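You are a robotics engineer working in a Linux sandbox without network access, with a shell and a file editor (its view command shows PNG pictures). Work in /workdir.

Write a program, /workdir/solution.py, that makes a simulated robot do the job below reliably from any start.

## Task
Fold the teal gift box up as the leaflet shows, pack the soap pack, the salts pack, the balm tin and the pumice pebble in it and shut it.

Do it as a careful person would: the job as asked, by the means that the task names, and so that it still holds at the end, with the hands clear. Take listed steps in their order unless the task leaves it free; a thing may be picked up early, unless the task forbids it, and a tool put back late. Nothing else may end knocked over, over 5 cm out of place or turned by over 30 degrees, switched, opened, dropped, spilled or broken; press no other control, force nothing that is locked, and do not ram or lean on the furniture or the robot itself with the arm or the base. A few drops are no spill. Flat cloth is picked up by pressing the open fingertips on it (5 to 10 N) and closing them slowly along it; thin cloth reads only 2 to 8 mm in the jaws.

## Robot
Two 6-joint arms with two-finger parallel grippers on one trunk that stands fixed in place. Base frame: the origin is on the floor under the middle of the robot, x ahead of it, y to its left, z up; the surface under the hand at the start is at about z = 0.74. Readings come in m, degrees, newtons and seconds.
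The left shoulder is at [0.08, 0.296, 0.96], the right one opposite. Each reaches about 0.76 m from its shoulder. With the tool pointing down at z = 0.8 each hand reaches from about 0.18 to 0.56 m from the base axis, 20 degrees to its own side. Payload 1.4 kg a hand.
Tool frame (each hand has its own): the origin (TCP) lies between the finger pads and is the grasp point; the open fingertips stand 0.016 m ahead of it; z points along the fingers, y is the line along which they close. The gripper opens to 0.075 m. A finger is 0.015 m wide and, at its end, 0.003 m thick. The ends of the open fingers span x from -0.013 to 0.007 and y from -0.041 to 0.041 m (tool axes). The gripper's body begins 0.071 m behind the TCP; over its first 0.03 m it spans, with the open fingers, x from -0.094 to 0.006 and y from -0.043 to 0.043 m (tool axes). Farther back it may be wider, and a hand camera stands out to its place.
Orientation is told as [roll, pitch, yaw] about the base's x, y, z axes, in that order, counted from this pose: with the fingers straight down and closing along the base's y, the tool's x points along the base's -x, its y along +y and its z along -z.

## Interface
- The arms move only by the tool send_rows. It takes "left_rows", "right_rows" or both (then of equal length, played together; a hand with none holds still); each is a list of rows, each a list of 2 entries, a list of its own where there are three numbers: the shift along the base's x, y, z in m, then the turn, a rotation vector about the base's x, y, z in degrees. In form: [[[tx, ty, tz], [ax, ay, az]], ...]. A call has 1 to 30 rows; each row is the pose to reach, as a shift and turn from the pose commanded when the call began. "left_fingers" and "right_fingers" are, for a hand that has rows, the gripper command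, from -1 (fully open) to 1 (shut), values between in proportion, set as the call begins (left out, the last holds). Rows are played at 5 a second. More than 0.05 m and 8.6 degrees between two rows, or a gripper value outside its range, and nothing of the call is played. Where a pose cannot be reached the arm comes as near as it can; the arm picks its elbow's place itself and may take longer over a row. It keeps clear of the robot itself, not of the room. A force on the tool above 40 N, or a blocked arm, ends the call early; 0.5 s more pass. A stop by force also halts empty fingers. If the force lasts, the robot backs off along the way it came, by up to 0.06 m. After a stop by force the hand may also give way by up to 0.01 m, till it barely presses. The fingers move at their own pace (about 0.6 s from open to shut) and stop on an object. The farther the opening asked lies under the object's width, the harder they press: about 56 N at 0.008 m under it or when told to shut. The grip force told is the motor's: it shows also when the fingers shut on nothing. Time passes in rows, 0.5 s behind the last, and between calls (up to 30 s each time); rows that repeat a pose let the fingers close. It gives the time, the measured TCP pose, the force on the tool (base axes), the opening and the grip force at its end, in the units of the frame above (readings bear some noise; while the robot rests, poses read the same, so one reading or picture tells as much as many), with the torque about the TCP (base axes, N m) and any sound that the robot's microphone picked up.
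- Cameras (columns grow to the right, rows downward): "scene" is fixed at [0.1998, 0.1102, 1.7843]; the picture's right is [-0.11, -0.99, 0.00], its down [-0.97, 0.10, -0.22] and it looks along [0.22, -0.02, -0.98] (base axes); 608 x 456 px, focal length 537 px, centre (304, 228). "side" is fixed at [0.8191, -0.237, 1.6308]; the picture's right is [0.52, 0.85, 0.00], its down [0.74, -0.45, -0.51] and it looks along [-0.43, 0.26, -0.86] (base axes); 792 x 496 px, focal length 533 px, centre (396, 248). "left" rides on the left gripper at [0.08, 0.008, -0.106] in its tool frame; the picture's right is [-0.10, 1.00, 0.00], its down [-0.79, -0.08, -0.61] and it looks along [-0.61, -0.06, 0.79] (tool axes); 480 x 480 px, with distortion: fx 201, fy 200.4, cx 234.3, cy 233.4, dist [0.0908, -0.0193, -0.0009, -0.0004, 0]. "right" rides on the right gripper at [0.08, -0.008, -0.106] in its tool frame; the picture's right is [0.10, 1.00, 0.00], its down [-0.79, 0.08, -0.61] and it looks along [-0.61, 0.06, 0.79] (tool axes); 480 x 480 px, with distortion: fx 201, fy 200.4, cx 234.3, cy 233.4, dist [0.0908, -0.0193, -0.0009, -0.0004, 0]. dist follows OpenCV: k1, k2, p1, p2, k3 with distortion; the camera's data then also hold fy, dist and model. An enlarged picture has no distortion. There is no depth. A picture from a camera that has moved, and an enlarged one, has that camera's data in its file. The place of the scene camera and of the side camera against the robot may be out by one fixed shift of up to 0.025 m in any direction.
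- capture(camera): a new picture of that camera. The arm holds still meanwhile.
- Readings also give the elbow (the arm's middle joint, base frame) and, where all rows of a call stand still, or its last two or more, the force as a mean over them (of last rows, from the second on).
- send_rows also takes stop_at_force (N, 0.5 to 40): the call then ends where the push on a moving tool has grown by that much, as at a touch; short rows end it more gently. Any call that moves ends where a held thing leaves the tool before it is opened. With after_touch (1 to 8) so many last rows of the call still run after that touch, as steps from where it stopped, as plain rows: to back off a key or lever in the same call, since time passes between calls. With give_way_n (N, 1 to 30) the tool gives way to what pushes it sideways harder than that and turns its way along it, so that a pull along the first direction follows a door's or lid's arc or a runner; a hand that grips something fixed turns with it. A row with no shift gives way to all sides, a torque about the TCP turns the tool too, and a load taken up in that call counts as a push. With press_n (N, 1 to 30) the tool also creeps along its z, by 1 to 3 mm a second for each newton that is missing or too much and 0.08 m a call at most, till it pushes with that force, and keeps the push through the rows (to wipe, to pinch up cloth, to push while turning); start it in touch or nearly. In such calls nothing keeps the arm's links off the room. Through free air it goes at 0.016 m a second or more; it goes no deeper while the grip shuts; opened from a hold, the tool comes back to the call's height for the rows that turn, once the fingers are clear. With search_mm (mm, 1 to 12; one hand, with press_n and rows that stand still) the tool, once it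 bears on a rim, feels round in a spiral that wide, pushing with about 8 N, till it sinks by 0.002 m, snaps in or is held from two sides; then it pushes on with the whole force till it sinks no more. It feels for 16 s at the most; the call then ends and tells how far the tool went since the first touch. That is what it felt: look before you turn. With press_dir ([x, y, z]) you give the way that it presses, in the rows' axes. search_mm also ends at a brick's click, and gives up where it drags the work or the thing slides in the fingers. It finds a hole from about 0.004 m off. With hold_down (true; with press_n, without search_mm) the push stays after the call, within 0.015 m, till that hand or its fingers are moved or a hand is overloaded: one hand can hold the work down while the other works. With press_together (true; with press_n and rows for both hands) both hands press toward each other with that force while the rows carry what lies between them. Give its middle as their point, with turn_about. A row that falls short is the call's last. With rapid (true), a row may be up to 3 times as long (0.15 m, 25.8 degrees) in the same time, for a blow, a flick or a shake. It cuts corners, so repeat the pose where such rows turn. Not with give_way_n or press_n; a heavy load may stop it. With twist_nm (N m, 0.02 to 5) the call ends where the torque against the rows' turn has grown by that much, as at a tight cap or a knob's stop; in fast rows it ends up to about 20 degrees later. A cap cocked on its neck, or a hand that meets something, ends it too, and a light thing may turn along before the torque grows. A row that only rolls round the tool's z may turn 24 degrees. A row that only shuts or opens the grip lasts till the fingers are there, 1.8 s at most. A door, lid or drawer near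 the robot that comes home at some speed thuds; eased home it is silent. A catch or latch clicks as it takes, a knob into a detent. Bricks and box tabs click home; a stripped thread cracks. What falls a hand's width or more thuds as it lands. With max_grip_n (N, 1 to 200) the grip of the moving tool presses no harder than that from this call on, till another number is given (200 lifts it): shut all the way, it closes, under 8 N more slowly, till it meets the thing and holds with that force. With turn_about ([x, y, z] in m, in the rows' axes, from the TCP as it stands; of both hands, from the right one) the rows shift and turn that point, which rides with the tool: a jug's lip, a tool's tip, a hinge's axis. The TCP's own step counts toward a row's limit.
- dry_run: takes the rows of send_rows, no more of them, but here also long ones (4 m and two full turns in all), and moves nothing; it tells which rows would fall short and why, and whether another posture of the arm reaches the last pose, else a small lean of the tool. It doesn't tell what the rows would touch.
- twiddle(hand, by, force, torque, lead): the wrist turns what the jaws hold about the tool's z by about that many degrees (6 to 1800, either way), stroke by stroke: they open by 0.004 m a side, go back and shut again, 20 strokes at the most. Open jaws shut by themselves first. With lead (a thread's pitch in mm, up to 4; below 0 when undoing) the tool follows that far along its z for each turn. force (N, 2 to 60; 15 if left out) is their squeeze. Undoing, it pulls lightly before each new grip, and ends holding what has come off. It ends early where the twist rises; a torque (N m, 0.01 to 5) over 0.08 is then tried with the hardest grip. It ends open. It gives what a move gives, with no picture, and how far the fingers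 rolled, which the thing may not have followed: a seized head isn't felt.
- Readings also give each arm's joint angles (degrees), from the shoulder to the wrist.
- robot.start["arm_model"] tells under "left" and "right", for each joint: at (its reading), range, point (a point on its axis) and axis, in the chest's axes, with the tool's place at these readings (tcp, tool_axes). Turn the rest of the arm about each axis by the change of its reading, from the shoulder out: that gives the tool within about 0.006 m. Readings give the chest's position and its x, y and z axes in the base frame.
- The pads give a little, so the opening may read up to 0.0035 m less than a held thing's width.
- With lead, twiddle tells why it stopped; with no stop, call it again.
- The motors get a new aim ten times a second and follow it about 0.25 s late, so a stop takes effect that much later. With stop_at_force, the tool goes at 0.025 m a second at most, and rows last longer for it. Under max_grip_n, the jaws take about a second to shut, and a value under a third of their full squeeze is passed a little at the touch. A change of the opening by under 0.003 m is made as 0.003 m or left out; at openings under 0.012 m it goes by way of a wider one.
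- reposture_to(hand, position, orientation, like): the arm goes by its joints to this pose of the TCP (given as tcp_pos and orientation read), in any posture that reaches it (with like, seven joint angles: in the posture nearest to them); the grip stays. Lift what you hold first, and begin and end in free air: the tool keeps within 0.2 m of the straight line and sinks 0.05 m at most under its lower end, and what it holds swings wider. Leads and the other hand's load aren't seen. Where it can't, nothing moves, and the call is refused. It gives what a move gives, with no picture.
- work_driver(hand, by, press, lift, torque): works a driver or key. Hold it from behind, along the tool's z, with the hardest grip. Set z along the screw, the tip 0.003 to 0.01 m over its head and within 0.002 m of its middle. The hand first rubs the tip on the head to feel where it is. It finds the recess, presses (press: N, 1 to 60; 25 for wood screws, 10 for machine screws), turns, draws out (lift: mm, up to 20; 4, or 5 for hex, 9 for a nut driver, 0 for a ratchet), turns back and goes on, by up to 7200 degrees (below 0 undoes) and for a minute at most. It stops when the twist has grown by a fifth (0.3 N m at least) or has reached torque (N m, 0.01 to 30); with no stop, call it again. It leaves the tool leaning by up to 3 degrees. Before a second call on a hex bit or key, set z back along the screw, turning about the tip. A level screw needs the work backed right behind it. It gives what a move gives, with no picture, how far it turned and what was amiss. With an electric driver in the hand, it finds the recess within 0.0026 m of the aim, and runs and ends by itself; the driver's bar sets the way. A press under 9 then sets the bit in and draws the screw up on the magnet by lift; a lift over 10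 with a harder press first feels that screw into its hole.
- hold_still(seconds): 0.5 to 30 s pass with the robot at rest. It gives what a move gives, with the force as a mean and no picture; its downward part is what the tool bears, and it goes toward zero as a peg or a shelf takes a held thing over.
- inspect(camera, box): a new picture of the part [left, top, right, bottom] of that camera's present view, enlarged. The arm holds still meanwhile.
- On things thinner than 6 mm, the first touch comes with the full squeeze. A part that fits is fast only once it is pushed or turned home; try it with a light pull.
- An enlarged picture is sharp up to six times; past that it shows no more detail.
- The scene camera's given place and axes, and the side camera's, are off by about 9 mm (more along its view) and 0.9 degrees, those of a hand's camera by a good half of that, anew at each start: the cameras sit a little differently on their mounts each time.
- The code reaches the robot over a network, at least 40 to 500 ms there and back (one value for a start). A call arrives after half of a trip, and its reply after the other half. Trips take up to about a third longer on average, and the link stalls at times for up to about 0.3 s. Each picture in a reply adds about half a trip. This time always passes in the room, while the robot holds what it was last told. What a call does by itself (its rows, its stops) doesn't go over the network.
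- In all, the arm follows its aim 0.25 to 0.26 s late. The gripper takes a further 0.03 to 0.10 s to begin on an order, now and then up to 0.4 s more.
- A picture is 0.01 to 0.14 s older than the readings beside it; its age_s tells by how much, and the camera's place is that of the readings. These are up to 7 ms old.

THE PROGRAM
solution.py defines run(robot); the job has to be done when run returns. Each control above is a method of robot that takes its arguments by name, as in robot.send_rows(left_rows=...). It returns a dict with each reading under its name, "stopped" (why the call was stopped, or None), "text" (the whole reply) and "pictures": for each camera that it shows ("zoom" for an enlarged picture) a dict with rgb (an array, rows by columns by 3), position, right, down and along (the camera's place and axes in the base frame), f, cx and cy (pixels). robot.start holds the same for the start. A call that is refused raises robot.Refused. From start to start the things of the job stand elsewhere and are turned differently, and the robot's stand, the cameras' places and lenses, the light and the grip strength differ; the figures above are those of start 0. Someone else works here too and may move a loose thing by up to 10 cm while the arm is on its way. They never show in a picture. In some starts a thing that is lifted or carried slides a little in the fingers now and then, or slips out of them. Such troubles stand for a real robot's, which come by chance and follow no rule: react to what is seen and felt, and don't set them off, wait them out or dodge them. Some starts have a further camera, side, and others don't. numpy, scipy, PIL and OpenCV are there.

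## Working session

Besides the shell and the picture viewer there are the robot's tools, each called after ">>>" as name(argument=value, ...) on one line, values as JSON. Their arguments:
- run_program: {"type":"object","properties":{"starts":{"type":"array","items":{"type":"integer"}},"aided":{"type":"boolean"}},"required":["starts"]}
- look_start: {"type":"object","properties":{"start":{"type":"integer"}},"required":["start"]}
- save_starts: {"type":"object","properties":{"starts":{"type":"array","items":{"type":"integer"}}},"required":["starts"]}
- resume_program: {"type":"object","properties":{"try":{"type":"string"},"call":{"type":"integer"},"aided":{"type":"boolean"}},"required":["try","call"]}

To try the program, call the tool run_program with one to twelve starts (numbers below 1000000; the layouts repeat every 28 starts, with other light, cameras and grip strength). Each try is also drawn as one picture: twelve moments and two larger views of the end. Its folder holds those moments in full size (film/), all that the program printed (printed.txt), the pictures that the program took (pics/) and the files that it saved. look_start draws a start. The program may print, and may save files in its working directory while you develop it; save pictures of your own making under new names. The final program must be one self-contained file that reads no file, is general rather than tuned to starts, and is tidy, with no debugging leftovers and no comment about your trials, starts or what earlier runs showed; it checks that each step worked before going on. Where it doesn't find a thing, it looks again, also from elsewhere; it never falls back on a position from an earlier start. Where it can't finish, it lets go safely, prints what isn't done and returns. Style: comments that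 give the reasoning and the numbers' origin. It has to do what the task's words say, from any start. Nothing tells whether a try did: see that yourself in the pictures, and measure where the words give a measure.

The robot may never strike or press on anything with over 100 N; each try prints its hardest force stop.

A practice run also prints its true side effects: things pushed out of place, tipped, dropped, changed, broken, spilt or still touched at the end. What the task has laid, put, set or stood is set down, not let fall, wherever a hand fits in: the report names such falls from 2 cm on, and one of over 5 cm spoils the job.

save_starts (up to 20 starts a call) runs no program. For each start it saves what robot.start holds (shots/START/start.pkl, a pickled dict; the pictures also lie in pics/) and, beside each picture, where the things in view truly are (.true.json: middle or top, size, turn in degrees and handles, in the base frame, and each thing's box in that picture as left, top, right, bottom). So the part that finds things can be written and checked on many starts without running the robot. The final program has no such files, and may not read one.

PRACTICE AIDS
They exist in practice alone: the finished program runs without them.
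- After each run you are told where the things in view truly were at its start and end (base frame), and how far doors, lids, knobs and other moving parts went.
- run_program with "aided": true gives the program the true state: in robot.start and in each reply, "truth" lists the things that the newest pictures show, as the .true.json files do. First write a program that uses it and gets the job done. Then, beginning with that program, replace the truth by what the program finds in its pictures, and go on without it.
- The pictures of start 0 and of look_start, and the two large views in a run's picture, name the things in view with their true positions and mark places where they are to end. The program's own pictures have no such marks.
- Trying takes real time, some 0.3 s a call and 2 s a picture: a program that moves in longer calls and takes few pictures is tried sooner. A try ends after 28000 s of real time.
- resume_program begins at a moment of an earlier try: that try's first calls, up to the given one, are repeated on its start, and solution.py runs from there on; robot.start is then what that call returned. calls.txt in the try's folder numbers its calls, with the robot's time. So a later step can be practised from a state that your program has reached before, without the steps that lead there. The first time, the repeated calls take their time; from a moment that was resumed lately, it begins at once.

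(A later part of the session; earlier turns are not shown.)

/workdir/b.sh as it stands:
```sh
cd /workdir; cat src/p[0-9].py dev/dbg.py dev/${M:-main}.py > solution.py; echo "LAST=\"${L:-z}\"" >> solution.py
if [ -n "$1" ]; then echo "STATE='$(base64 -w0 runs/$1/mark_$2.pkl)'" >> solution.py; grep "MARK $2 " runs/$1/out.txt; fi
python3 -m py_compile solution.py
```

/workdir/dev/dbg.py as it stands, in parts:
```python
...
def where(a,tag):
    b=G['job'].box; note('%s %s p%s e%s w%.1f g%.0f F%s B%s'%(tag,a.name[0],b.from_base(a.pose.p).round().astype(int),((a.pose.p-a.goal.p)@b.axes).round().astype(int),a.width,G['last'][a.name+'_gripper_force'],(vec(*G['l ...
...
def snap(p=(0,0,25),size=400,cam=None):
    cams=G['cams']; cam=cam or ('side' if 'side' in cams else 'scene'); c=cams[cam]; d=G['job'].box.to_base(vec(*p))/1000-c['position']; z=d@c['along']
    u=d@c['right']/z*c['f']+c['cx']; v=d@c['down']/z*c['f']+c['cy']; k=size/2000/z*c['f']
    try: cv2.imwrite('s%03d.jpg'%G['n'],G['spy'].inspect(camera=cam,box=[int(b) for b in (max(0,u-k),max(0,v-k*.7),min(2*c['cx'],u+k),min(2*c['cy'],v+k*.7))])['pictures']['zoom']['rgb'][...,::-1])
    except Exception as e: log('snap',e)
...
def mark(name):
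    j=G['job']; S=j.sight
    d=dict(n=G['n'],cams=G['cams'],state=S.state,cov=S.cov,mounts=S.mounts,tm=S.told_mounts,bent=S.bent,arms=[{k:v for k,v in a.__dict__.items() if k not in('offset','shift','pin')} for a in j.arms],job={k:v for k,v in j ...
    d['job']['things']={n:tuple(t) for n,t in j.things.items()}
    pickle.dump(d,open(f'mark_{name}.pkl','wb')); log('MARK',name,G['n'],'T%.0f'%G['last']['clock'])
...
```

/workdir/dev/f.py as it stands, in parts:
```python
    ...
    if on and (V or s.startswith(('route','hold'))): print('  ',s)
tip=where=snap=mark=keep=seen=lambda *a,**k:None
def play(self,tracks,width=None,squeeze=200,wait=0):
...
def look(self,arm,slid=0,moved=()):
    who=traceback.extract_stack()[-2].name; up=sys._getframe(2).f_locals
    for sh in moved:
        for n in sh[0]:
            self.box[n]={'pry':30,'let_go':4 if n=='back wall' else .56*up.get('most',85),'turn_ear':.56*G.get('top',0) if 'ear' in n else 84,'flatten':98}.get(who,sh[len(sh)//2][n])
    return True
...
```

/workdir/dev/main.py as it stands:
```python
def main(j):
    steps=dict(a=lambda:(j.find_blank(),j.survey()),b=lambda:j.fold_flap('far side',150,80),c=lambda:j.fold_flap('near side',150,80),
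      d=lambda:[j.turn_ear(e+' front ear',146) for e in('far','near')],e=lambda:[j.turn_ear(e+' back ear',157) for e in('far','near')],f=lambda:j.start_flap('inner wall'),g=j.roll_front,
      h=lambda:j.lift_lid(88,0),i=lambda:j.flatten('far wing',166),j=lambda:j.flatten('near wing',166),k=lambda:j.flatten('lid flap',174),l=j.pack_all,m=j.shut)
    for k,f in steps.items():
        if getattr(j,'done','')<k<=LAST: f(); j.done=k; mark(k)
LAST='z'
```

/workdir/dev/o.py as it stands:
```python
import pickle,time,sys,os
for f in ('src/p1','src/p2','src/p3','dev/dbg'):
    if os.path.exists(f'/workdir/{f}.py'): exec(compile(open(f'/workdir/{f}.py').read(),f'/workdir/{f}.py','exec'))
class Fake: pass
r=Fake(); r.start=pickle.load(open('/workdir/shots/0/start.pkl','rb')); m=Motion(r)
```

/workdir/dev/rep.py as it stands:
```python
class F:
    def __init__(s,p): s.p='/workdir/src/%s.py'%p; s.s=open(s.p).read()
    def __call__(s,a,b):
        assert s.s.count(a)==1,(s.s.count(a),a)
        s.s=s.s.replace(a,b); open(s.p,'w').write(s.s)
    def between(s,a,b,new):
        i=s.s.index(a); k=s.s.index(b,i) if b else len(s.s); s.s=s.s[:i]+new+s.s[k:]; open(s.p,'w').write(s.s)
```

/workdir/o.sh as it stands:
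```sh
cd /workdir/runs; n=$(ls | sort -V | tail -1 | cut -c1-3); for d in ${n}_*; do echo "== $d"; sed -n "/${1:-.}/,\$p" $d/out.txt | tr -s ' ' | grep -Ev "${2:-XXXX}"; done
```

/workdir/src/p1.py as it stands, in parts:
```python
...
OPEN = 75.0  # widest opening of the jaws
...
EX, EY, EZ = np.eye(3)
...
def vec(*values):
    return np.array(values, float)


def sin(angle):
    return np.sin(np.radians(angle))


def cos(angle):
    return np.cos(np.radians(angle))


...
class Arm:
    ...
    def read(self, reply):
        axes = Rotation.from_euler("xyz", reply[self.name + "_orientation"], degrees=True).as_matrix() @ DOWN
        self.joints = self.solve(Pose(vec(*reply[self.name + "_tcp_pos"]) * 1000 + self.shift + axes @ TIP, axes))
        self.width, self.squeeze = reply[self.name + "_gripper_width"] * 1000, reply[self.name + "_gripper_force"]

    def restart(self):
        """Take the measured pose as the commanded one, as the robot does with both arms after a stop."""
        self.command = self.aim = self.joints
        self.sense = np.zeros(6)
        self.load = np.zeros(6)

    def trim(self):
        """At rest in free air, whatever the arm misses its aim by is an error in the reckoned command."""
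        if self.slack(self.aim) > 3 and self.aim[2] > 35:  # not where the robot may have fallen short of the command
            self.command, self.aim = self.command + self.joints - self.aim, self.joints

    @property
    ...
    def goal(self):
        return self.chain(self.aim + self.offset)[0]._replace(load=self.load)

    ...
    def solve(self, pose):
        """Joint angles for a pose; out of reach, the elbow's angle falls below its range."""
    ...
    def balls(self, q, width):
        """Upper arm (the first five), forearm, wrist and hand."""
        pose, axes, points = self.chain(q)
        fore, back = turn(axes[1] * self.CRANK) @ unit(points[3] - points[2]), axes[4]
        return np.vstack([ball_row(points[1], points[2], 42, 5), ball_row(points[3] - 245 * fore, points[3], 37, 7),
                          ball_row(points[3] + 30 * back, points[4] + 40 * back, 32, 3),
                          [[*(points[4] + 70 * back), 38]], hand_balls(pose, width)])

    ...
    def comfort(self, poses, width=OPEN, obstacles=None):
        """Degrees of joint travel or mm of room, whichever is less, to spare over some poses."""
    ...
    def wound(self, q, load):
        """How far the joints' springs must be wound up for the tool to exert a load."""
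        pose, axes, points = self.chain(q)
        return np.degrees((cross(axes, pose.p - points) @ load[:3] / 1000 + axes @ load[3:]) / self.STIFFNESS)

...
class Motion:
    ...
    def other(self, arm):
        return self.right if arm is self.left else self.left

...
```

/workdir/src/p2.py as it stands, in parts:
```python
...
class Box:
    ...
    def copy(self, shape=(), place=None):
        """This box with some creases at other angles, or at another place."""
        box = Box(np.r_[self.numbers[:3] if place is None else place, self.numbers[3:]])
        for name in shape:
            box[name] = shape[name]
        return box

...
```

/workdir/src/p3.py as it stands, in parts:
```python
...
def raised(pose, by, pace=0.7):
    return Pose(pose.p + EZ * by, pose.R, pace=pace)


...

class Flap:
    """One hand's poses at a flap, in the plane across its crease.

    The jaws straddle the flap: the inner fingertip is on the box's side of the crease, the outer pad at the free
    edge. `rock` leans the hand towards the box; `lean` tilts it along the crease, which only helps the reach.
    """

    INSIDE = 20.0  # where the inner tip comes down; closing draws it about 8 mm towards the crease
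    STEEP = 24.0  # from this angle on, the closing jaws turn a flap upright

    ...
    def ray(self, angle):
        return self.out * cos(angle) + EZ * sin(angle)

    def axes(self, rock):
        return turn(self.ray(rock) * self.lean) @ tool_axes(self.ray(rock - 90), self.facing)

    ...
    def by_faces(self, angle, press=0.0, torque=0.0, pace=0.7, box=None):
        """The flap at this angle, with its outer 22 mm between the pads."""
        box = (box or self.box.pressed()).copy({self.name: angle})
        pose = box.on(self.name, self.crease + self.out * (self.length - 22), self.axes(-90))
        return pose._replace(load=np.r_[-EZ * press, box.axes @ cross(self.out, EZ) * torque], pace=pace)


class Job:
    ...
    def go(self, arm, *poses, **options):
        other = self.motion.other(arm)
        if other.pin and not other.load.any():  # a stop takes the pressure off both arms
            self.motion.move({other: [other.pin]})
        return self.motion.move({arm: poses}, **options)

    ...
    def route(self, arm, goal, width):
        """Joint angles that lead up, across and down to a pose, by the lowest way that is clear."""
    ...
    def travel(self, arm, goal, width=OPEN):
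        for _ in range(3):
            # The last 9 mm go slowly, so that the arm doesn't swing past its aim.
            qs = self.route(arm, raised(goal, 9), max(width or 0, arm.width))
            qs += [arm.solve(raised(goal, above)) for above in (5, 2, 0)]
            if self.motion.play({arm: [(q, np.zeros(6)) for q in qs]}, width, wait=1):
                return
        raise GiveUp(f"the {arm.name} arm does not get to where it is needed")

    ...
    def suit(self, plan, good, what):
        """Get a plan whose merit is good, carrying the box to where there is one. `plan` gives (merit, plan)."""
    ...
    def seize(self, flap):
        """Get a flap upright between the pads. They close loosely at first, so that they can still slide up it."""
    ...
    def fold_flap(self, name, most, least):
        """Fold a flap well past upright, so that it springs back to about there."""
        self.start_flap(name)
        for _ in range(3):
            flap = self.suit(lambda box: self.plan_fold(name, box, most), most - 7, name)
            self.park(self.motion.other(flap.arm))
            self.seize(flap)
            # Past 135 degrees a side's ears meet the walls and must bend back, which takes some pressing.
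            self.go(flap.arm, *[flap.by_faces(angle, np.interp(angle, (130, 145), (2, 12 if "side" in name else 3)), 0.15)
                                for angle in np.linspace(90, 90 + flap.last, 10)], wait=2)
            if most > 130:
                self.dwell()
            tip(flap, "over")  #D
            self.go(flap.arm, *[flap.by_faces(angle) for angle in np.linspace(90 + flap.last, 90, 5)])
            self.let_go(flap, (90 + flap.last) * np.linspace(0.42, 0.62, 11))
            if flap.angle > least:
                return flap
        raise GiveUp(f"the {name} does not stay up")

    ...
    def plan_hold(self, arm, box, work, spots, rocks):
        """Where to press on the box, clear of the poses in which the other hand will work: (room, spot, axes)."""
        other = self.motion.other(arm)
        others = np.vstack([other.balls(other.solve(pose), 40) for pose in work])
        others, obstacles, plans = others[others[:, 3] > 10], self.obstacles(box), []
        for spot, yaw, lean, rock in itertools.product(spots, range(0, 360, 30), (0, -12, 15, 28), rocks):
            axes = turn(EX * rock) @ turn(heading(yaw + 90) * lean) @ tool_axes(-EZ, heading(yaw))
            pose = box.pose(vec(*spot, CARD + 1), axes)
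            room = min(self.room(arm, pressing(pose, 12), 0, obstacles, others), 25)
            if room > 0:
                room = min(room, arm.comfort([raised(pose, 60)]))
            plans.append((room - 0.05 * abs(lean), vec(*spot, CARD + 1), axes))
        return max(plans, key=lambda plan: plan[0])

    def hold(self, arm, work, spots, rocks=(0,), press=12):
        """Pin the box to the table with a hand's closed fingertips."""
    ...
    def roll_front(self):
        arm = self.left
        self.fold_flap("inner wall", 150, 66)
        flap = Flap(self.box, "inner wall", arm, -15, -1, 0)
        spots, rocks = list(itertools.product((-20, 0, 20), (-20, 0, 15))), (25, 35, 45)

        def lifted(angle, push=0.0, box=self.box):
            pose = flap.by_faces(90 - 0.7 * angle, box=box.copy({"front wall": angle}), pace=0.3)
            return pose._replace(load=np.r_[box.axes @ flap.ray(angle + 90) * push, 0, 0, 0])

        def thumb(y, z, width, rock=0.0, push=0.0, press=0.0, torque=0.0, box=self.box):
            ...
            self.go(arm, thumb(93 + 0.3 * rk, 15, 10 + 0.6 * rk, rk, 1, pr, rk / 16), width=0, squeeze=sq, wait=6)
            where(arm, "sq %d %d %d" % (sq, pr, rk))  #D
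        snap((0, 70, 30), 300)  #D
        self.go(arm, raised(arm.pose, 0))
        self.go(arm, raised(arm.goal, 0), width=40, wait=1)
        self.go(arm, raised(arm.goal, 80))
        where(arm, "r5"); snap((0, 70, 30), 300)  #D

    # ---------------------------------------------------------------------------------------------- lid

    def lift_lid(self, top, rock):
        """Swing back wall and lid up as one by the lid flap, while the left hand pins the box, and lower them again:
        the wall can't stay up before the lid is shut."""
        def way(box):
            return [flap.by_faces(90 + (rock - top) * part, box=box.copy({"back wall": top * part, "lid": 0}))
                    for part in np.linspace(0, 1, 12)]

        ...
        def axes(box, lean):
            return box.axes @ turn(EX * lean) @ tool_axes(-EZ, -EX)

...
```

View /workdir/pics/m.png

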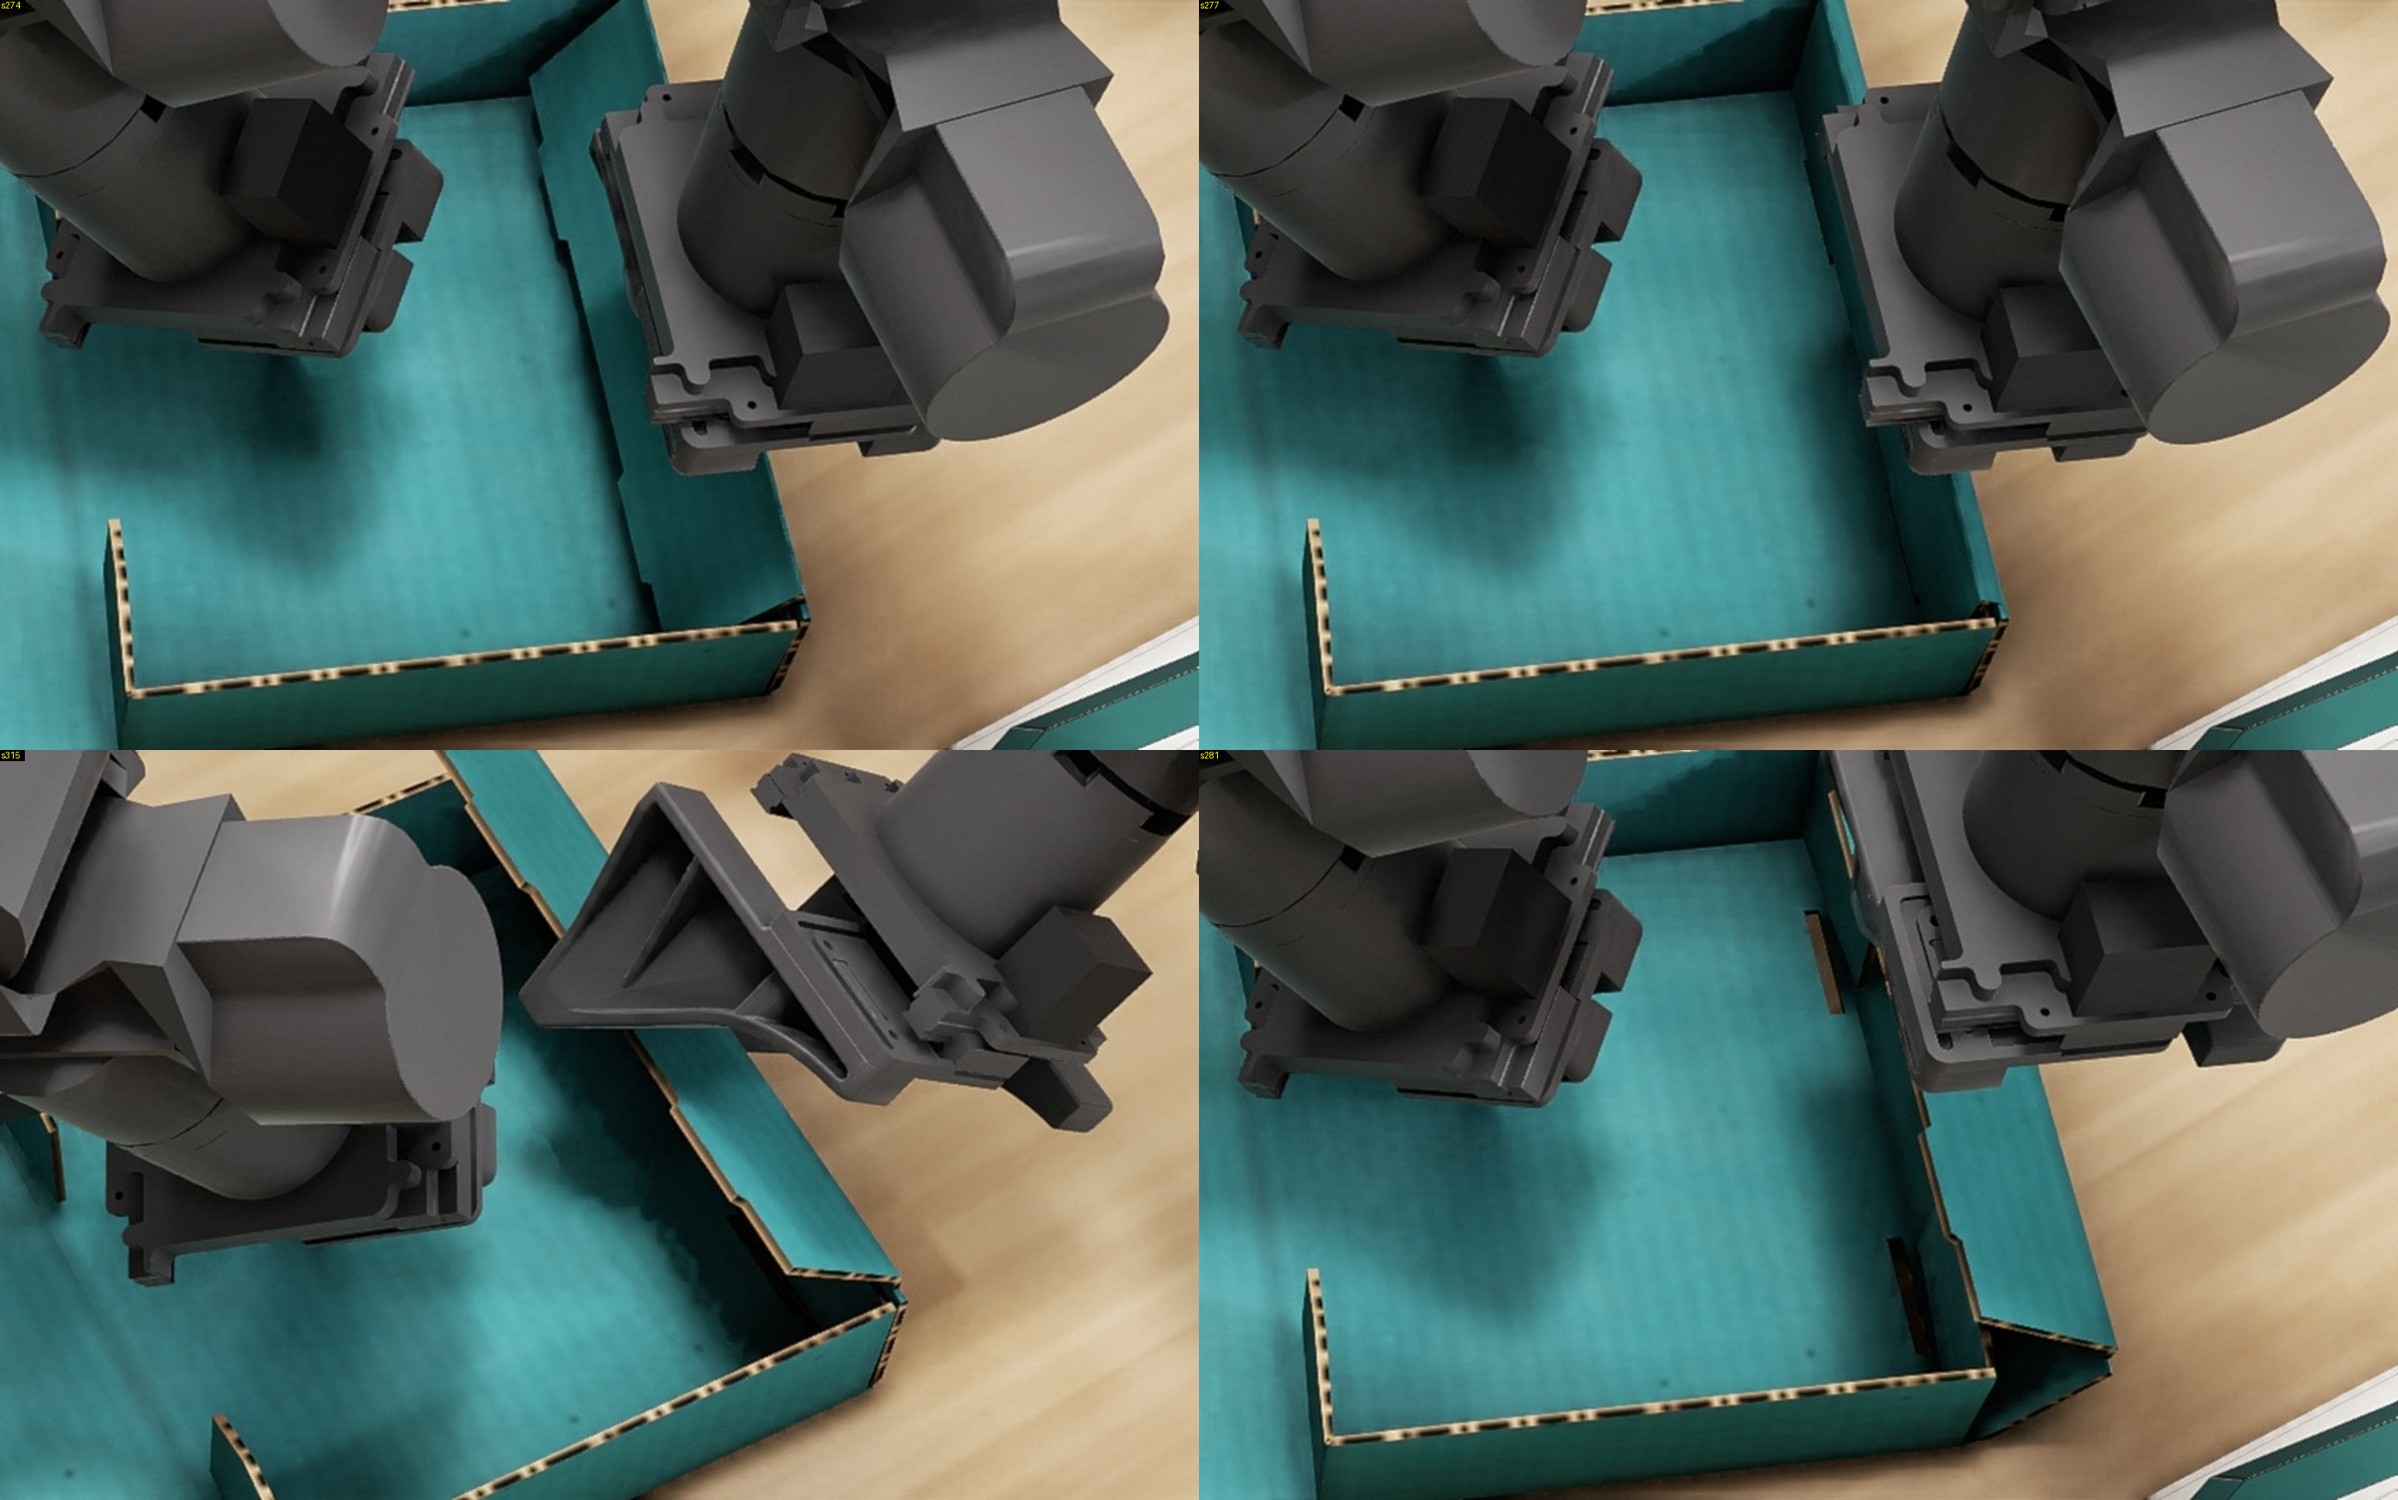

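```bash
cd /workdir && head -16 runs/061_start0/track.txt | awk '{printf "%s %s %s L%s | aim %s %s %s %s | cmd %s %s %s | err %s %s %s %s %s | s %s %s %s\n",$1,$2,$3,$4,$5,$6,$7,$8,$12,$13,$14,$17,$18,$19,$20,$21,$24,$25,$26}'; tr -s ' ' < runs/054_start0/out.txt | sed -n '/MARK e/,/MARK f/p'; awk '$2>225 && $2<252' runs/054_start0/track.txt | awk '{printf "%s %s %s L%s | aim %s %s %s %s | cmd %s %s %s | err %s %s %s %s %s | s %s %s %s\n",$1,$2,$3,$4,$5,$6,$7,$8,$12,$13,$14,$17,$18,$19,$20,$21,$24,$25,$26}'
```

```text
travel 251 1 L0.0 | aim -5.29 65.73 45.43 66.64 | cmd 1.3 0.7 -1.0 | err -0.06 3.14 -1.69 0.93 -0.1 | s 1.0 1.0 -1.0
seize 254 1 L0.0 | aim -5.54 68.1 48.52 61.13 | cmd 1.3 0.7 -1.0 | err -0.04 -2.58 0.39 -0.23 -0.01 | s 1.0 1.0 -1.0
seize 255 1 L0.0 | aim -7.13 66.18 51.64 59.93 | cmd -1.7 0.7 -1.0 | err -0.29 -1.83 0.0 -0.27 0.05 | s -1.0 1.0 -1.0
clamp 256 1 L0.0 | aim -7.71 64.32 51.56 61.84 | cmd -1.7 0.34 1.0 | err -0.19 -1.6 0.27 0.62 -0.04 | s -1.0 0.55 1.0
clamp 257 1 L0.0 | aim -7.71 64.32 51.56 61.84 | cmd -1.7 0.34 1.0 | err -0.21 -1.58 0.15 0.71 -0.04 | s -1.0 0.55 1.0
clamp 258 1 L0.0 | aim -7.71 64.32 51.56 61.84 | cmd -1.7 0.34 1.0 | err -0.23 -1.51 -0.02 0.82 -0.04 | s -1.0 0.55 1.0
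clamp 259 1 L0.0 | aim -7.71 64.32 51.56 61.84 | cmd -1.7 0.34 1.0 | err -0.27 -1.59 0.07 0.71 -0.07 | s -1.0 0.55 1.0
let_go 260 1 L0.0 | aim -7.97 62.73 51.63 62.55 | cmd -1.7 0.62 1.0 | err -0.09 -1.65 -0.1 0.82 -0.06 | s -1.0 0.9 1.0
let_go 261 1 L0.0 | aim -7.71 61.85 46.01 69.86 | cmd -1.7 -0.9 1.0 | err -0.25 -1.32 -1.61 0.12 -0.01 | s -1.0 -1.0 1.0
travel 264 1 L0.0 | aim -5.1 65.91 45.14 66.72 | cmd 1.3 0.7 -1.0 | err 0.09 -1.67 -0.59 0.25 -0.05 | s 1.0 1.0 -1.0
bite 267 1 L12.570090335079145 | aim -5.46 68.78 48.14 61.42 | cmd 2.04 1.06 -2.83 | err -0.2 -0.01 -0.22 -0.47 0.46 | s -1.0 -0.58 1.0
bite 268 1 L12.461192245871912 | aim -5.97 68.19 49.29 60.85 | cmd 2.05 2.35 -4.66 | err -0.04 -0.2 0.28 -0.89 -0.18 | s -1.0 1.0 -1.0
stroke 270 1 L0.0 | aim -23.71 63.79 67.06 43.36 | cmd -0.2 -0.1 -0.0 | err 0.02 -0.8 -1.17 0.09 1.83 | s 0.0 0.0 -0.0
stroke 271 1 L0.0 | aim -23.71 61.42 66.81 45.99 | cmd -1.7 -0.9 1.0 | err 0.08 1.0 -0.82 -1.01 0.88 | s -1.0 -1.0 1.0
seize 274 1 L0.0 | aim -7.97 75.82 32.46 69.3 | cmd 1.3 0.7 -1.0 | err 0.02 0.73 -0.3 0.0 -0.56 | s 1.0 1.0 -1.0
seize 275 1 L0.0 | aim -9.2 73.09 37.27 67.22 | cmd -1.7 0.7 -1.0 | err 0.37 -0.4 1.32 -0.88 -1.83 | s -1.0 1.0 -1.0
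MARK e 237 T593
239 flap inner wall left c[ 0. 146.5] f[-1. -0.] lean -12 0..55 
243 down w71 g0 t-4 I(-20 2) lf?/51 ffe86/87 ns84/86 nfe86/91
244 pinch -5.5 slid 7 w59 g4 t1 I(-14 -1) wt2/0 iw2/0
245 rock w45 g10 t55 I(-9 -2) wt10/0 iw52/0
MARK f 250 T622
hold 228 -1 L12.0 | aim 17.34 44.21 96.18 40.39 | cmd 1.35 1.42 -1.21 | err 0.01 0.25 -0.02 -0.02 0.29 | s -1.0 0.06 1.0
travel 229 1 L0.0 | aim -50.86 26.47 108.74 38.29 | cmd 1.3 0.7 -1.0 | err 0.28 0.2 -0.15 -0.26 -0.14 | s 1.0 1.0 -1.0
turn_ear 232 1 L0.0 | aim -51.37 30.91 111.52 31.18 | cmd 1.3 0.7 -1.0 | err 0.57 0.01 -0.26 0.37 -0.02 | s 1.0 1.0 -1.0
turn_ear 233 1 L0.0 | aim -51.38 30.91 111.53 31.17 | cmd 1.25 0.7 -1.0 | err 0.57 0.09 -0.24 -0.08 -0.04 | s 0.97 1.0 -1.0
turn_ear 234 1 L0.0 | aim -50.81 31.0 111.29 31.09 | cmd 1.3 -0.27 -1.0 | err 0.49 0.13 0.02 -0.02 0.0 | s 1.0 -0.21 -1.0
turn_ear 235 1 L0.0 | aim -50.81 25.44 107.77 40.17 | cmd -1.7 -0.9 1.0 | err 0.66 -0.84 -1.02 -0.3 -0.03 | s -1.0 -1.0 1.0
release 238 -1 L0.0 | aim 17.34 43.83 96.07 40.88 | cmd -1.7 -0.48 1.0 | err 0.06 0.37 0.06 0.84 0.65 | s -1.0 -0.47 1.0
travel 239 -1 L0.0 | aim -40.44 12.13 97.05 71.6 | cmd -0.62 0.7 -1.0 | err -0.69 0.45 -1.47 0.82 0.48 | s -0.28 1.0 -1.0
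travel 240 1 L0.0 | aim -3.44 50.93 72.54 43.32 | cmd 1.3 0.7 -1.0 | err 0.66 0.36 -1.5 0.77 -0.47 | s 1.0 1.0 -1.0
bite 243 1 L20.94876670171807 | aim -2.21 56.37 72.3 40.21 | cmd 4.5 2.88 -0.59 | err -0.53 -0.16 -0.23 1.06 1.4 | s -1.0 -0.11 1.0
bite 244 1 L20.827799854520848 | aim -4.7 53.46 76.95 36.09 | cmd 4.54 3.92 -1.04 | err -0.05 0.4 -0.25 0.22 0.8 | s -1.0 1.0 -1.0
stroke 245 1 L20.339522130829444 | aim -23.96 54.01 93.42 8.87 | cmd 7.3 3.65 1.84 | err -0.68 1.02 -0.9 1.84 -0.11 | s 1.0 1.0 -1.0
stroke 246 1 L3.0 | aim -23.96 54.01 93.42 8.87 | cmd 2.2 1.14 -0.57 | err -0.74 0.75 -0.94 1.41 1.85 | s 1.0 1.0 -1.0
stroke 247 1 L0.0 | aim -23.96 54.01 93.42 8.87 | cmd 1.3 0.7 -1.0 | err -0.67 0.54 -1.08 0.77 4.74 | s 1.0 1.0 -1.0
stroke 248 1 L0.0 | aim -23.96 51.03 93.57 11.7 | cmd -1.7 0.7 1.0 | err -0.65 1.26 -1.2 0.76 2.77 | s -1.0 1.0 1.0
travel 251 1 L0.0 | aim 41.01 10.37 98.11 69.33 | cmd -0.61 0.7 -1.0 | err -0.27 -0.54 0.11 -0.19 -0.12 | s -0.28 1.0 -1.0
```

```bash
cd /workdir && cp -r src bak/src_062 && python3 - <<'E'
exec(open('/workdir/dev/rep.py').read())
rep=F('p3')
rep('''            # The last 9 mm go slowly, so that the arm doesn't swing past its aim.
            qs = self.route(arm, raised(goal, 9), max(width or 0, arm.width))
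            qs += [arm.solve(raised(goal, above)) for above in (5, 2, 0)]
''','''            qs = eased([arm.aim + arm.offset, *self.route(arm, raised(goal, 9), max(width or 0, arm.width)), arm.solve(goal)])
''')
rep('''class Flap:
''','''def eased(way):
    """Rows along a way of joint angles that slow down towards its end, so that the arm doesn't swing past it."""
    left = np.r_[0, np.cumsum(np.abs(np.diff(way[::-1], axis=0)).max(1))]  # degrees that remain, from the end back
    rows = sorted({*left[left > 14], *(each for each in (0, 0.3, 0.8, 1.7, 3.2, 5.7, 9.5, 14) if each < left[-1] + 1e-6)})
    return np.column_stack([np.interp(rows[::-1], left, joint) for joint in np.transpose(way[::-1])])


class Flap:
''')
rep('''np.interp(angle, (130, 145), (2, 12 if "side" in name else 3)), 0.15)''','''np.interp(angle, (130, 145), (2, 12)) if "side" in name else 8, 0.15)''')
rep.between('''        self.fold_flap("inner wall", 150, 66)''','''    # ---------------------------------------------------------------------------------------------- lid''','''        self.fold_flap("inner wall", 150, 72)
        flap = Flap(self.box, "inner wall", arm, -15, -1, 0)
        spots, rocks = list(itertools.product((-20, 0, 20), (-20, 0, 15))), (25, 35, 45)

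        def lifted(angle, push=0.0, box=self.box):
            pose = flap.by_faces(90 - 0.35 * angle, box=box.copy({"front wall": angle}), pace=0.4)
            return pose._replace(load=np.r_[box.axes @ flap.ray(angle + 90) * push, 0, 0, 0])

        def thumb(y, z, width, rock=0.0, push=0.0, press=0.0, torque=0.0, box=self.box):
            tip = vec(-5, y, z)
            return box.pose(tip - flap.ray(rock) * width / 2, flap.axes(rock), vec(0, -push, -press), tip, EX * torque, 0.4)

        def plan(box):
            work = [lifted(0, 0, box), lifted(62, 0, box), thumb(105, 20, 24, 20, box=box), thumb(93, 30, OPEN, -45, box=box)]
            return min(arm.comfort(work), self.plan_hold(self.right, box, work, spots, rocks)[0]), work

        self.hold(self.right, self.suit(plan, 8, "front wall"), spots, rocks, 22)
        where(self.right, "holder")  #D
        self.seize(flap)
        self.go(arm, *[lifted(angle, 5 if angle < 20 else 3) for angle in np.linspace(0, 62, 7)], wait=5)
        where(arm, "front up"); where(self.right, "holder")  #D
        self.go(arm, lifted(48), lifted(33))
        self.go(arm, raised(arm.pose, 0), width=OPEN, wait=1)
        self.go(arm, arm.goal._replace(p=arm.goal.p - 45 * arm.goal.R[:, 2]), thumb(165, 100, OPEN, -20), thumb(170, 65, OPEN, -45))
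        self.look(arm, 5, [[{"front wall": a, "inner wall": b} for a in range(15, 50, 5) for b in range(55, 100, 7)]])
        arm.trim()
        where(arm, "rest"); mark("f2")  #D
        self.go(arm, thumb(170, 12, OPEN, -45), thumb(130, 12, OPEN, -45), thumb(115, 20, OPEN, -45, 2),
                thumb(103, 26, OPEN, -45, 4), thumb(93, 27, OPEN, -45, 6), wait=2)
        where(arm, "A")  #D
        self.go(arm, thumb(93, 27, 38, -45, 6), thumb(93, 27, 38, -25, 5, 2), width=38, squeeze=20, wait=1)
        where(arm, "B")  #D
        self.go(arm, thumb(93, 26, 28, -15, 5, 3), thumb(93, 24, 28, 0, 4, 4), width=28, squeeze=20, wait=1)
        where(arm, "C")  #D
        self.go(arm, thumb(93, 15, 17, 0, 2, 6), width=17, wait=2)
        where(arm, "D")  #D
        for sq, pr, rk in ((40, 8, 0), (30, 14, 8), (31, 14, 16), (32, 14, 24), (33, 20, 30), (15, 10, 0)):
            self.go(arm, thumb(92 + 35 * sin(rk), 50 - 35 * cos(rk), (10 + 35 * sin(rk)) / cos(rk), rk, 1, pr, min(rk / 8, 1)), width=0, squeeze=sq, wait=4)
            where(arm, "sq %d %d %d" % (sq, pr, rk))  #D
            if rk == 24: snap((0, 70, 30), 300)  #D
        self.go(arm, raised(arm.pose, 0))
        self.go(arm, raised(arm.goal, 0), width=OPEN, wait=1)
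        self.go(arm, raised(arm.goal, 80))
        where(arm, "r5"); snap((0, 70, 30), 300)  #D

''')
rep=F('p1')
rep('''        self.load = np.zeros(6)

    def trim''','''        self.load = np.zeros(6)
        self.doubt = 1.0

    def trim''')
rep('''        """At rest in free air, whatever the arm misses its aim by is an error in the reckoned command."""''','''        """At rest in free air, what the arm misses its aim by is an error in the reckoned command: all of it after
        a stop, and else in part, as the joints stick unevenly."""''')
rep('''            self.command, self.aim = self.command + self.joints - self.aim, self.joints
''','''            miss, self.doubt = (self.joints - self.aim) * self.doubt, max(self.doubt / 2, 0.35)
            self.command, self.aim = self.command + miss, self.aim + miss
''')
E
sed -i "s/^tip=where=snap=mark=keep=seen=/tip=where=snap=mark=keep=seen=/" dev/f.py; python3 dev/f.py 0 5 && L=g ./b.sh 054_start0 f
```

```text
   !! ['rf:27', 'roll_front:626'] slack 14 clear -18
   !! ['rf:27', 'roll_front:628'] slack 17 clear -15
   !! ['rf:27', 'roll_front:644'] slack 37 clear -4
   !! ['rf:27', 'roll_front:644'] slack 32 clear -18
   !! ['rf:27', 'roll_front:644'] slack 28 clear -18
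   !! ['rf:27', 'roll_front:644'] slack 30 clear -16
0 ok 202 [406.  50.  -6.] T600  inner wall(406, 85, -6) lid(406, 50, -6)
5 ok 257 [406.  50.  -6.] T645  far side(406, 50, 0) near side(392, 50, -13) lid(406, 50, -6)
MARK f 250 T622
```

```bash
cd /workdir && python3 dev/f.py 0 5 -v | grep -E "hold right \[ *-?(20|0)\. +-?(20|0|15)\.|!!| ok"
```

```text
   hold right [ 0. 15.] z[ 0.4  0.5 -0.8] x[-0.8  0.6 -0. ] 17
   !! ['rf:27', 'roll_front:626'] slack 14 clear -18
   !! ['rf:27', 'roll_front:628'] slack 17 clear -15
   !! ['rf:27', 'roll_front:644'] slack 37 clear -4
   !! ['rf:27', 'roll_front:644'] slack 32 clear -18
   !! ['rf:27', 'roll_front:644'] slack 28 clear -18
   !! ['rf:27', 'roll_front:644'] slack 30 clear -16
0 ok 202 [406.  50.  -6.] T600  inner wall(406, 85, -6) lid(406, 50, -6)
   hold right [-20. -20.] z[ 0.2  0.7 -0.7] x[-0.8 -0.2 -0.5] 15
5 ok 257 [406.  50.  -6.] T645  far side(406, 50, 0) near side(392, 50, -13) lid(406, 50, -6)
```

```bash
cd /workdir && python3 - <<'E'
exec(open('/workdir/dev/rep.py').read())
rep=F('p3')
rep('''        others = np.vstack([other.balls(other.solve(pose), 40) for pose in work])''','''        others = np.vstack([other.balls(q + other.wound(q, pose.load), 40) for pose in work for q in [other.solve(pose)]])''')
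rep('''work = [lifted(0, 0, box), lifted(62, 0, box), thumb(105, 20, 24, 20, box=box),''','''work = [lifted(0, 0, box), lifted(62, 3, box), thumb(107, 18, 26, 24, 1, 14, 1, box),''')
E
python3 dev/f.py 0 5 -v | grep -E "hold right \[ *-?(20|0)\. +-?(20|0|15)\.|!!| ok|GIVE"
```

```text
   hold right [-20. -20.] z[ 0.2  0.7 -0.7] x[-0.8 -0.2 -0.5] 15
0 ok 202 [406.  50.  -6.] T600  inner wall(406, 85, -6) lid(406, 50, -6)
   hold right [-20. -20.] z[ 0.2  0.7 -0.7] x[-0.8 -0.2 -0.5] 15
5 ok 257 [406.  50.  -6.] T645  far side(406, 50, 0) near side(392, 50, -13) lid(406, 50, -6)
```

```bash
cd /workdir && L=g ./b.sh 054_start0 f
```

```text
MARK f 250 T622
```

>>> resume_program(try="054_start0", call=250, aided=true)

```text
start 0: the program ran to its end; ended at 764 s after 57 calls; force stops 0; side effects: gift box is still touched; picture: runs/062_start0/film.png
truly, at the start (base frame, m): teal gift box middle [0.386, 0.062, 0.741], turned -159.0 degrees; soap pack middle [0.326, 0.433, 0.751], turned -120.0 degrees; teal gift box inside top [0.387, 0.061, 0.743], turned -159.0 degrees; salts pack middle [0.531, -0.302, 0.751], turned -141.0 degrees; balm tin middle [0.316, -0.292, 0.75], turned 1.0 degrees; pumice pebble middle [0.446, 0.416, 0.751], turned 67.0 degrees; teal gift box inner wall middle [0.325, 0.221, 0.741], turned to 0.0 degrees (shut 90.0, open 0.0); teal gift box right back ear middle [0.311, -0.091, 0.741], turned to 0.0 degrees (shut 90.0, open 0.0); teal gift box wall top middle [0.335, 0.196, 0.741], turned to -0.0 degrees (shut 90.0, open 0.0); teal gift box front wall middle [0.344, 0.17, 0.741], turned to -0.0 degrees (shut 90.0, open 0.0); teal gift box right lid wing middle [0.361, -0.194, 0.741], turned to 0.0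 degrees (shut 90.0, open 0.0); teal gift box back wall middle [0.428, -0.046, 0.741], turned to -0.0 degrees (shut 90.0, open 0.0); teal gift box right side middle [0.269, 0.017, 0.741], turned to 0.0 degrees (shut 90.0, open 0.0); teal gift box left front ear middle [0.461, 0.217, 0.741], turned to -0.0 degrees (shut 90.0, open 0.0); teal gift box right front ear middle [0.227, 0.126, 0.741], turned to -0.0 degrees (shut 90.0, open 0.0); teal gift box lid middle [0.468, -0.149, 0.741], turned to 0.0 degrees (shut 90.0, open 0.0)
truly, at the end (base frame, m): teal gift box middle [0.412, 0.081, 0.741], turned 173.0 degrees; soap pack middle [0.326, 0.433, 0.751], turned -120.0 degrees; teal gift box inside top [0.412, 0.079, 0.743], turned 173.0 degrees; salts pack middle [0.53, -0.307, 0.751], turned -146.0 degrees; balm tin middle [0.316, -0.292, 0.75], turned 1.0 degrees; pumice pebble middle [0.446, 0.416, 0.751], turned 67.0 degrees; teal gift box inner wall middle [0.426, 0.188, 0.799], turned to 85.8 degrees (shut 90.0, open 0.0); teal gift box wall top middle [0.428, 0.204, 0.782], turned to 4.8 degrees (shut 90.0, open 0.0); teal gift box front wall middle [0.426, 0.187, 0.76], turned to 50.9 degrees (shut 90.0, open 0.0); teal gift box right side middle [0.31, 0.094, 0.766], turned to 85.6 degrees (shut 90.0, open 0.0); teal gift box right front ear middle [0.35, 0.18, 0.768], turned to 86.4 degrees (shut 90.0, open 0.0); teal gift box left side middle [0.513, 0.069, 0.766], turned to 89.8 degrees (shut 90.0, open 0.0); teal gift box left front ear middle [0.495, 0.161, 0.766], turned to 87.1 degrees (shut 90.0, open 0.0); teal gift box right back ear middle [0.326, 0.004, 0.767], turned to 92.0 degrees (shut 90.0, open 0.0); teal gift box back wall middle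 [0.398, -0.034, 0.742], turned to 0.0 degrees (shut 90.0, open 0.0); teal gift box left back ear middle [0.476, -0.014, 0.766], turned to 93.5 degrees (shut 90.0, open 0.0)
truly, parts that move: teal gift box inner wall turns from 90 (shut) to 0 (open) degrees: 0 at the start, 0 to 142.8 on the way, 85.8 at the end; teal gift box right back ear turns from 90 (shut) to 0 (open) degrees: 0 at the start, 0 to 92.3 on the way, 92 at the end; teal gift box wall top turns from 90 (shut) to 0 (open) degrees: -0 at the start, -0 to 15.7 on the way, 4.8 at the end; teal gift box front wall turns from 90 (shut) to 0 (open) degrees: -0 at the start, -0.9 to 90.8 on the way, 50.9 at the end; teal gift box right lid wing turns from 90 (shut) to 0 (open) degrees: 0 at the start, 0 to 0.2 on the way, 0.2 at the end; teal gift box back wall turns from 90 (shut) to 0 (open) degrees: -0 at the start, -0.1 to 1.5 on the way, 0 at the end; teal gift box right side turns from 90 (shut) to 0 (open) degrees: 0 at the start, 0 to 89.7 on the way, 85.6 at the end; teal gift box left front ear turns from 90 (shut) to 0 (open) degrees: -0 at the start, -0 to 94.9 on the way, 87.1 at the end
```

```bash
cd /workdir && ./o.sh . holder
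```

```text
== 062_start0
250 flap inner wall left c[ 0. 146.5] f[-1. -0.] lean 0 0..60 iw?/27 lf?/51 fs?/88 ffe?/87 fbe?/93 ns?/86 nfe?/92 nbe?/91
255 up w14 g4 t1 I(1 19) wt5/0 iw30/27 fs87/88 ffe86/87 fbe94/93 ns84/87 nfe86/91 nbe92/91
256 grasp w2 g51 t-2 I(-12 41) wt16/0 iw68/27
258 over w2 g49 t60 I(-30 16) wt9/0 iw143/27
263 free B[ 5 -3 0] wt4/0 iw85/91 ns84/84
264 flap lid flap right c[ -40. -312.6] f[-1. 0.] lean 0 0..40 lf51/51 fs?/87 ffe?/87 fbe?/93 nbe?/91
269 up w14 g1 t1 I(2 4) iw?/89 lf70/51 fs87/88 fbe94/93 nbe92/90
270 grasp w2 g56 t0 I(0 19) l3/-0 lf86/51
272 carried [408.8 82.1 -7. ] to [406 85 -6] B[ 5 -3 0] iw85/90 lf87/87 nfe?/90 nbe92/92
276 free B[ 4 -3 0] lf51/51
280 flap inner wall left c[-15. 146.5] f[-1. -0.] lean 0 0..40 
285 up w14 g0 t-0 I(-2 7) 
286 grasp w2 g56 t-0 I(-2 18) fw10/0 wt5/0 iw74/90
 >> 287 the left wrist leant on something, up to 5 N
287 front up l p[-17 102 63] e[-2 -1 -4] w2.2 g56 F[-12 10 -3] B[ 4 -3 0] fw74/0 wt4/0 iw51/90 ffe88/87
 >> 288 the left wrist leant on something, up to 5 N
292 rest l p[ -4 146 92] e[-2 2 2] w74.4 g0 F[-10 -5 0] B[ 5 -3 0] fw37/39 iw69/71
MARK f2 292 T732
293 A l p[-6 67 56] e[-1 0 3] w74.9 g2 F[ 7 9 -2] B[ 5 -3 0] fw78/39 iw76/71
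294 B l p[-5 76 34] e[ 0 0 -1] w45.6 g12 F[9 6 0] B[ 4 -6 0] fw63/39 iw99/71
295 C l p[-6 72 25] e[-1 -7 1] w44.9 g16 F[-6 6 4] B[ 4 -6 0] fw78/39 wt4/0 iw105/71
296 D l p[-5 77 24] e[ 0 -8 9] w44.4 g55 F[ 0 -2 12] B[ 4 -6 0] wt4/0 iw107/71
297 sq 40 8 0 l p[-5 78 24] e[ 0 -9 9] w44.6 g34 F[ 4 -3 14] B[ 3 -6 0] 
298 sq 30 14 8 l p[-6 81 13] e[-1 -8 -1] w42.2 g28 F[-5 -1 14] B[ 3 -6 0] fw80/39 wt7/0 iw119/71 fs90/88 ffe89/87 ns90/84 nfe89/91
299 sq 31 14 16 l p[-5 83 8] e[ 0 -9 -5] w40.3 g32 F[-8 1 12] B[ 3 -6 0] fw86/39 iw127/71
300 sq 32 14 24 l p[-6 80 10] e[ -1 -14 -3] w40.8 g36 F[-6 6 15] B[ 3 -6 0] wt8/0 ns87/84
302 sq 33 20 30 l p[-6 79 11] e[ -1 -16 -1] w42.2 g34 F[-8 7 23] B[ 3 -6 0] fw91/39 wt11/0 iw122/71 ffe95/87 nfe93/91
303 sq 15 10 0 l p[-4 73 4] e[ 1 -14 -11] w36.2 g12 F[ 8 -7 0] B[ 3 -6 0] fw88/39 wt7/0 iw126/71 ffe90/87 nfe89/91
306 r5 l p[ 4 70 89] e[ 7 -3 5] w74.9 g0 F[ 0 2 -2] B[ 3 -6 0] fw51/39 iw86/71 ffe87/87 nfe86/91
MARK g 307 T763
```

```bash
cd /workdir && python3 - <<'E'
exec(open('/workdir/dev/rep.py').read())
rep=F('p3')
rep.between('''        self.go(arm, *[lifted(angle, 5 if angle < 20 else 3)''','''        for sq, pr, rk in''','''        self.go(arm, *[lifted(angle, 4 if angle < 20 else 2) for angle in np.linspace(0, 56, 7)], wait=5)
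        where(arm, "front up"); where(self.right, "holder")  #D
        self.go(arm, lifted(44), lifted(30))
        self.go(arm, raised(arm.pose, 0), width=OPEN, wait=1)
        self.go(arm, arm.goal._replace(p=arm.goal.p - 45 * arm.goal.R[:, 2]), thumb(170, 100, OPEN, -20), thumb(175, 65, OPEN, -45))
        self.look(arm, 5, [[{"front wall": a, "inner wall": b} for a in range(15, 50, 5) for b in range(55, 100, 7)]])
        arm.trim()
        where(arm, "rest")  #D
        self.go(arm, thumb(175, 10, OPEN, -45), thumb(135, 10, OPEN, -45), thumb(118, 25, OPEN, -45, 3),
                thumb(107, 33, OPEN, -45, 5), thumb(90, 35, OPEN, -45, 7), wait=2)
        where(arm, "A")  #D
        self.go(arm, thumb(90, 35, 50, -45, 7), width=50, wait=1)
        where(arm, "B1")  #D
        self.go(arm, thumb(90, 35, 30, -42, 7, 2), width=30, wait=1)
        where(arm, "B2")  #D
        self.go(arm, thumb(90, 35, 30, -20, 6, 5), thumb(90, 33, 30, 0, 5, 6), thumb(90, 24, 30, 0, 4, 7), wait=1)
        where(arm, "C")  #D
        self.go(arm, thumb(92, 15, 17, 0, 2, 6), width=17, wait=2)
        where(arm, "D")  #D
''')
rep("lifted(62, 3, box)","lifted(60, 3, box)")
E
L=g ./b.sh 054_start0 f
```

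```text
MARK f 250 T622
```

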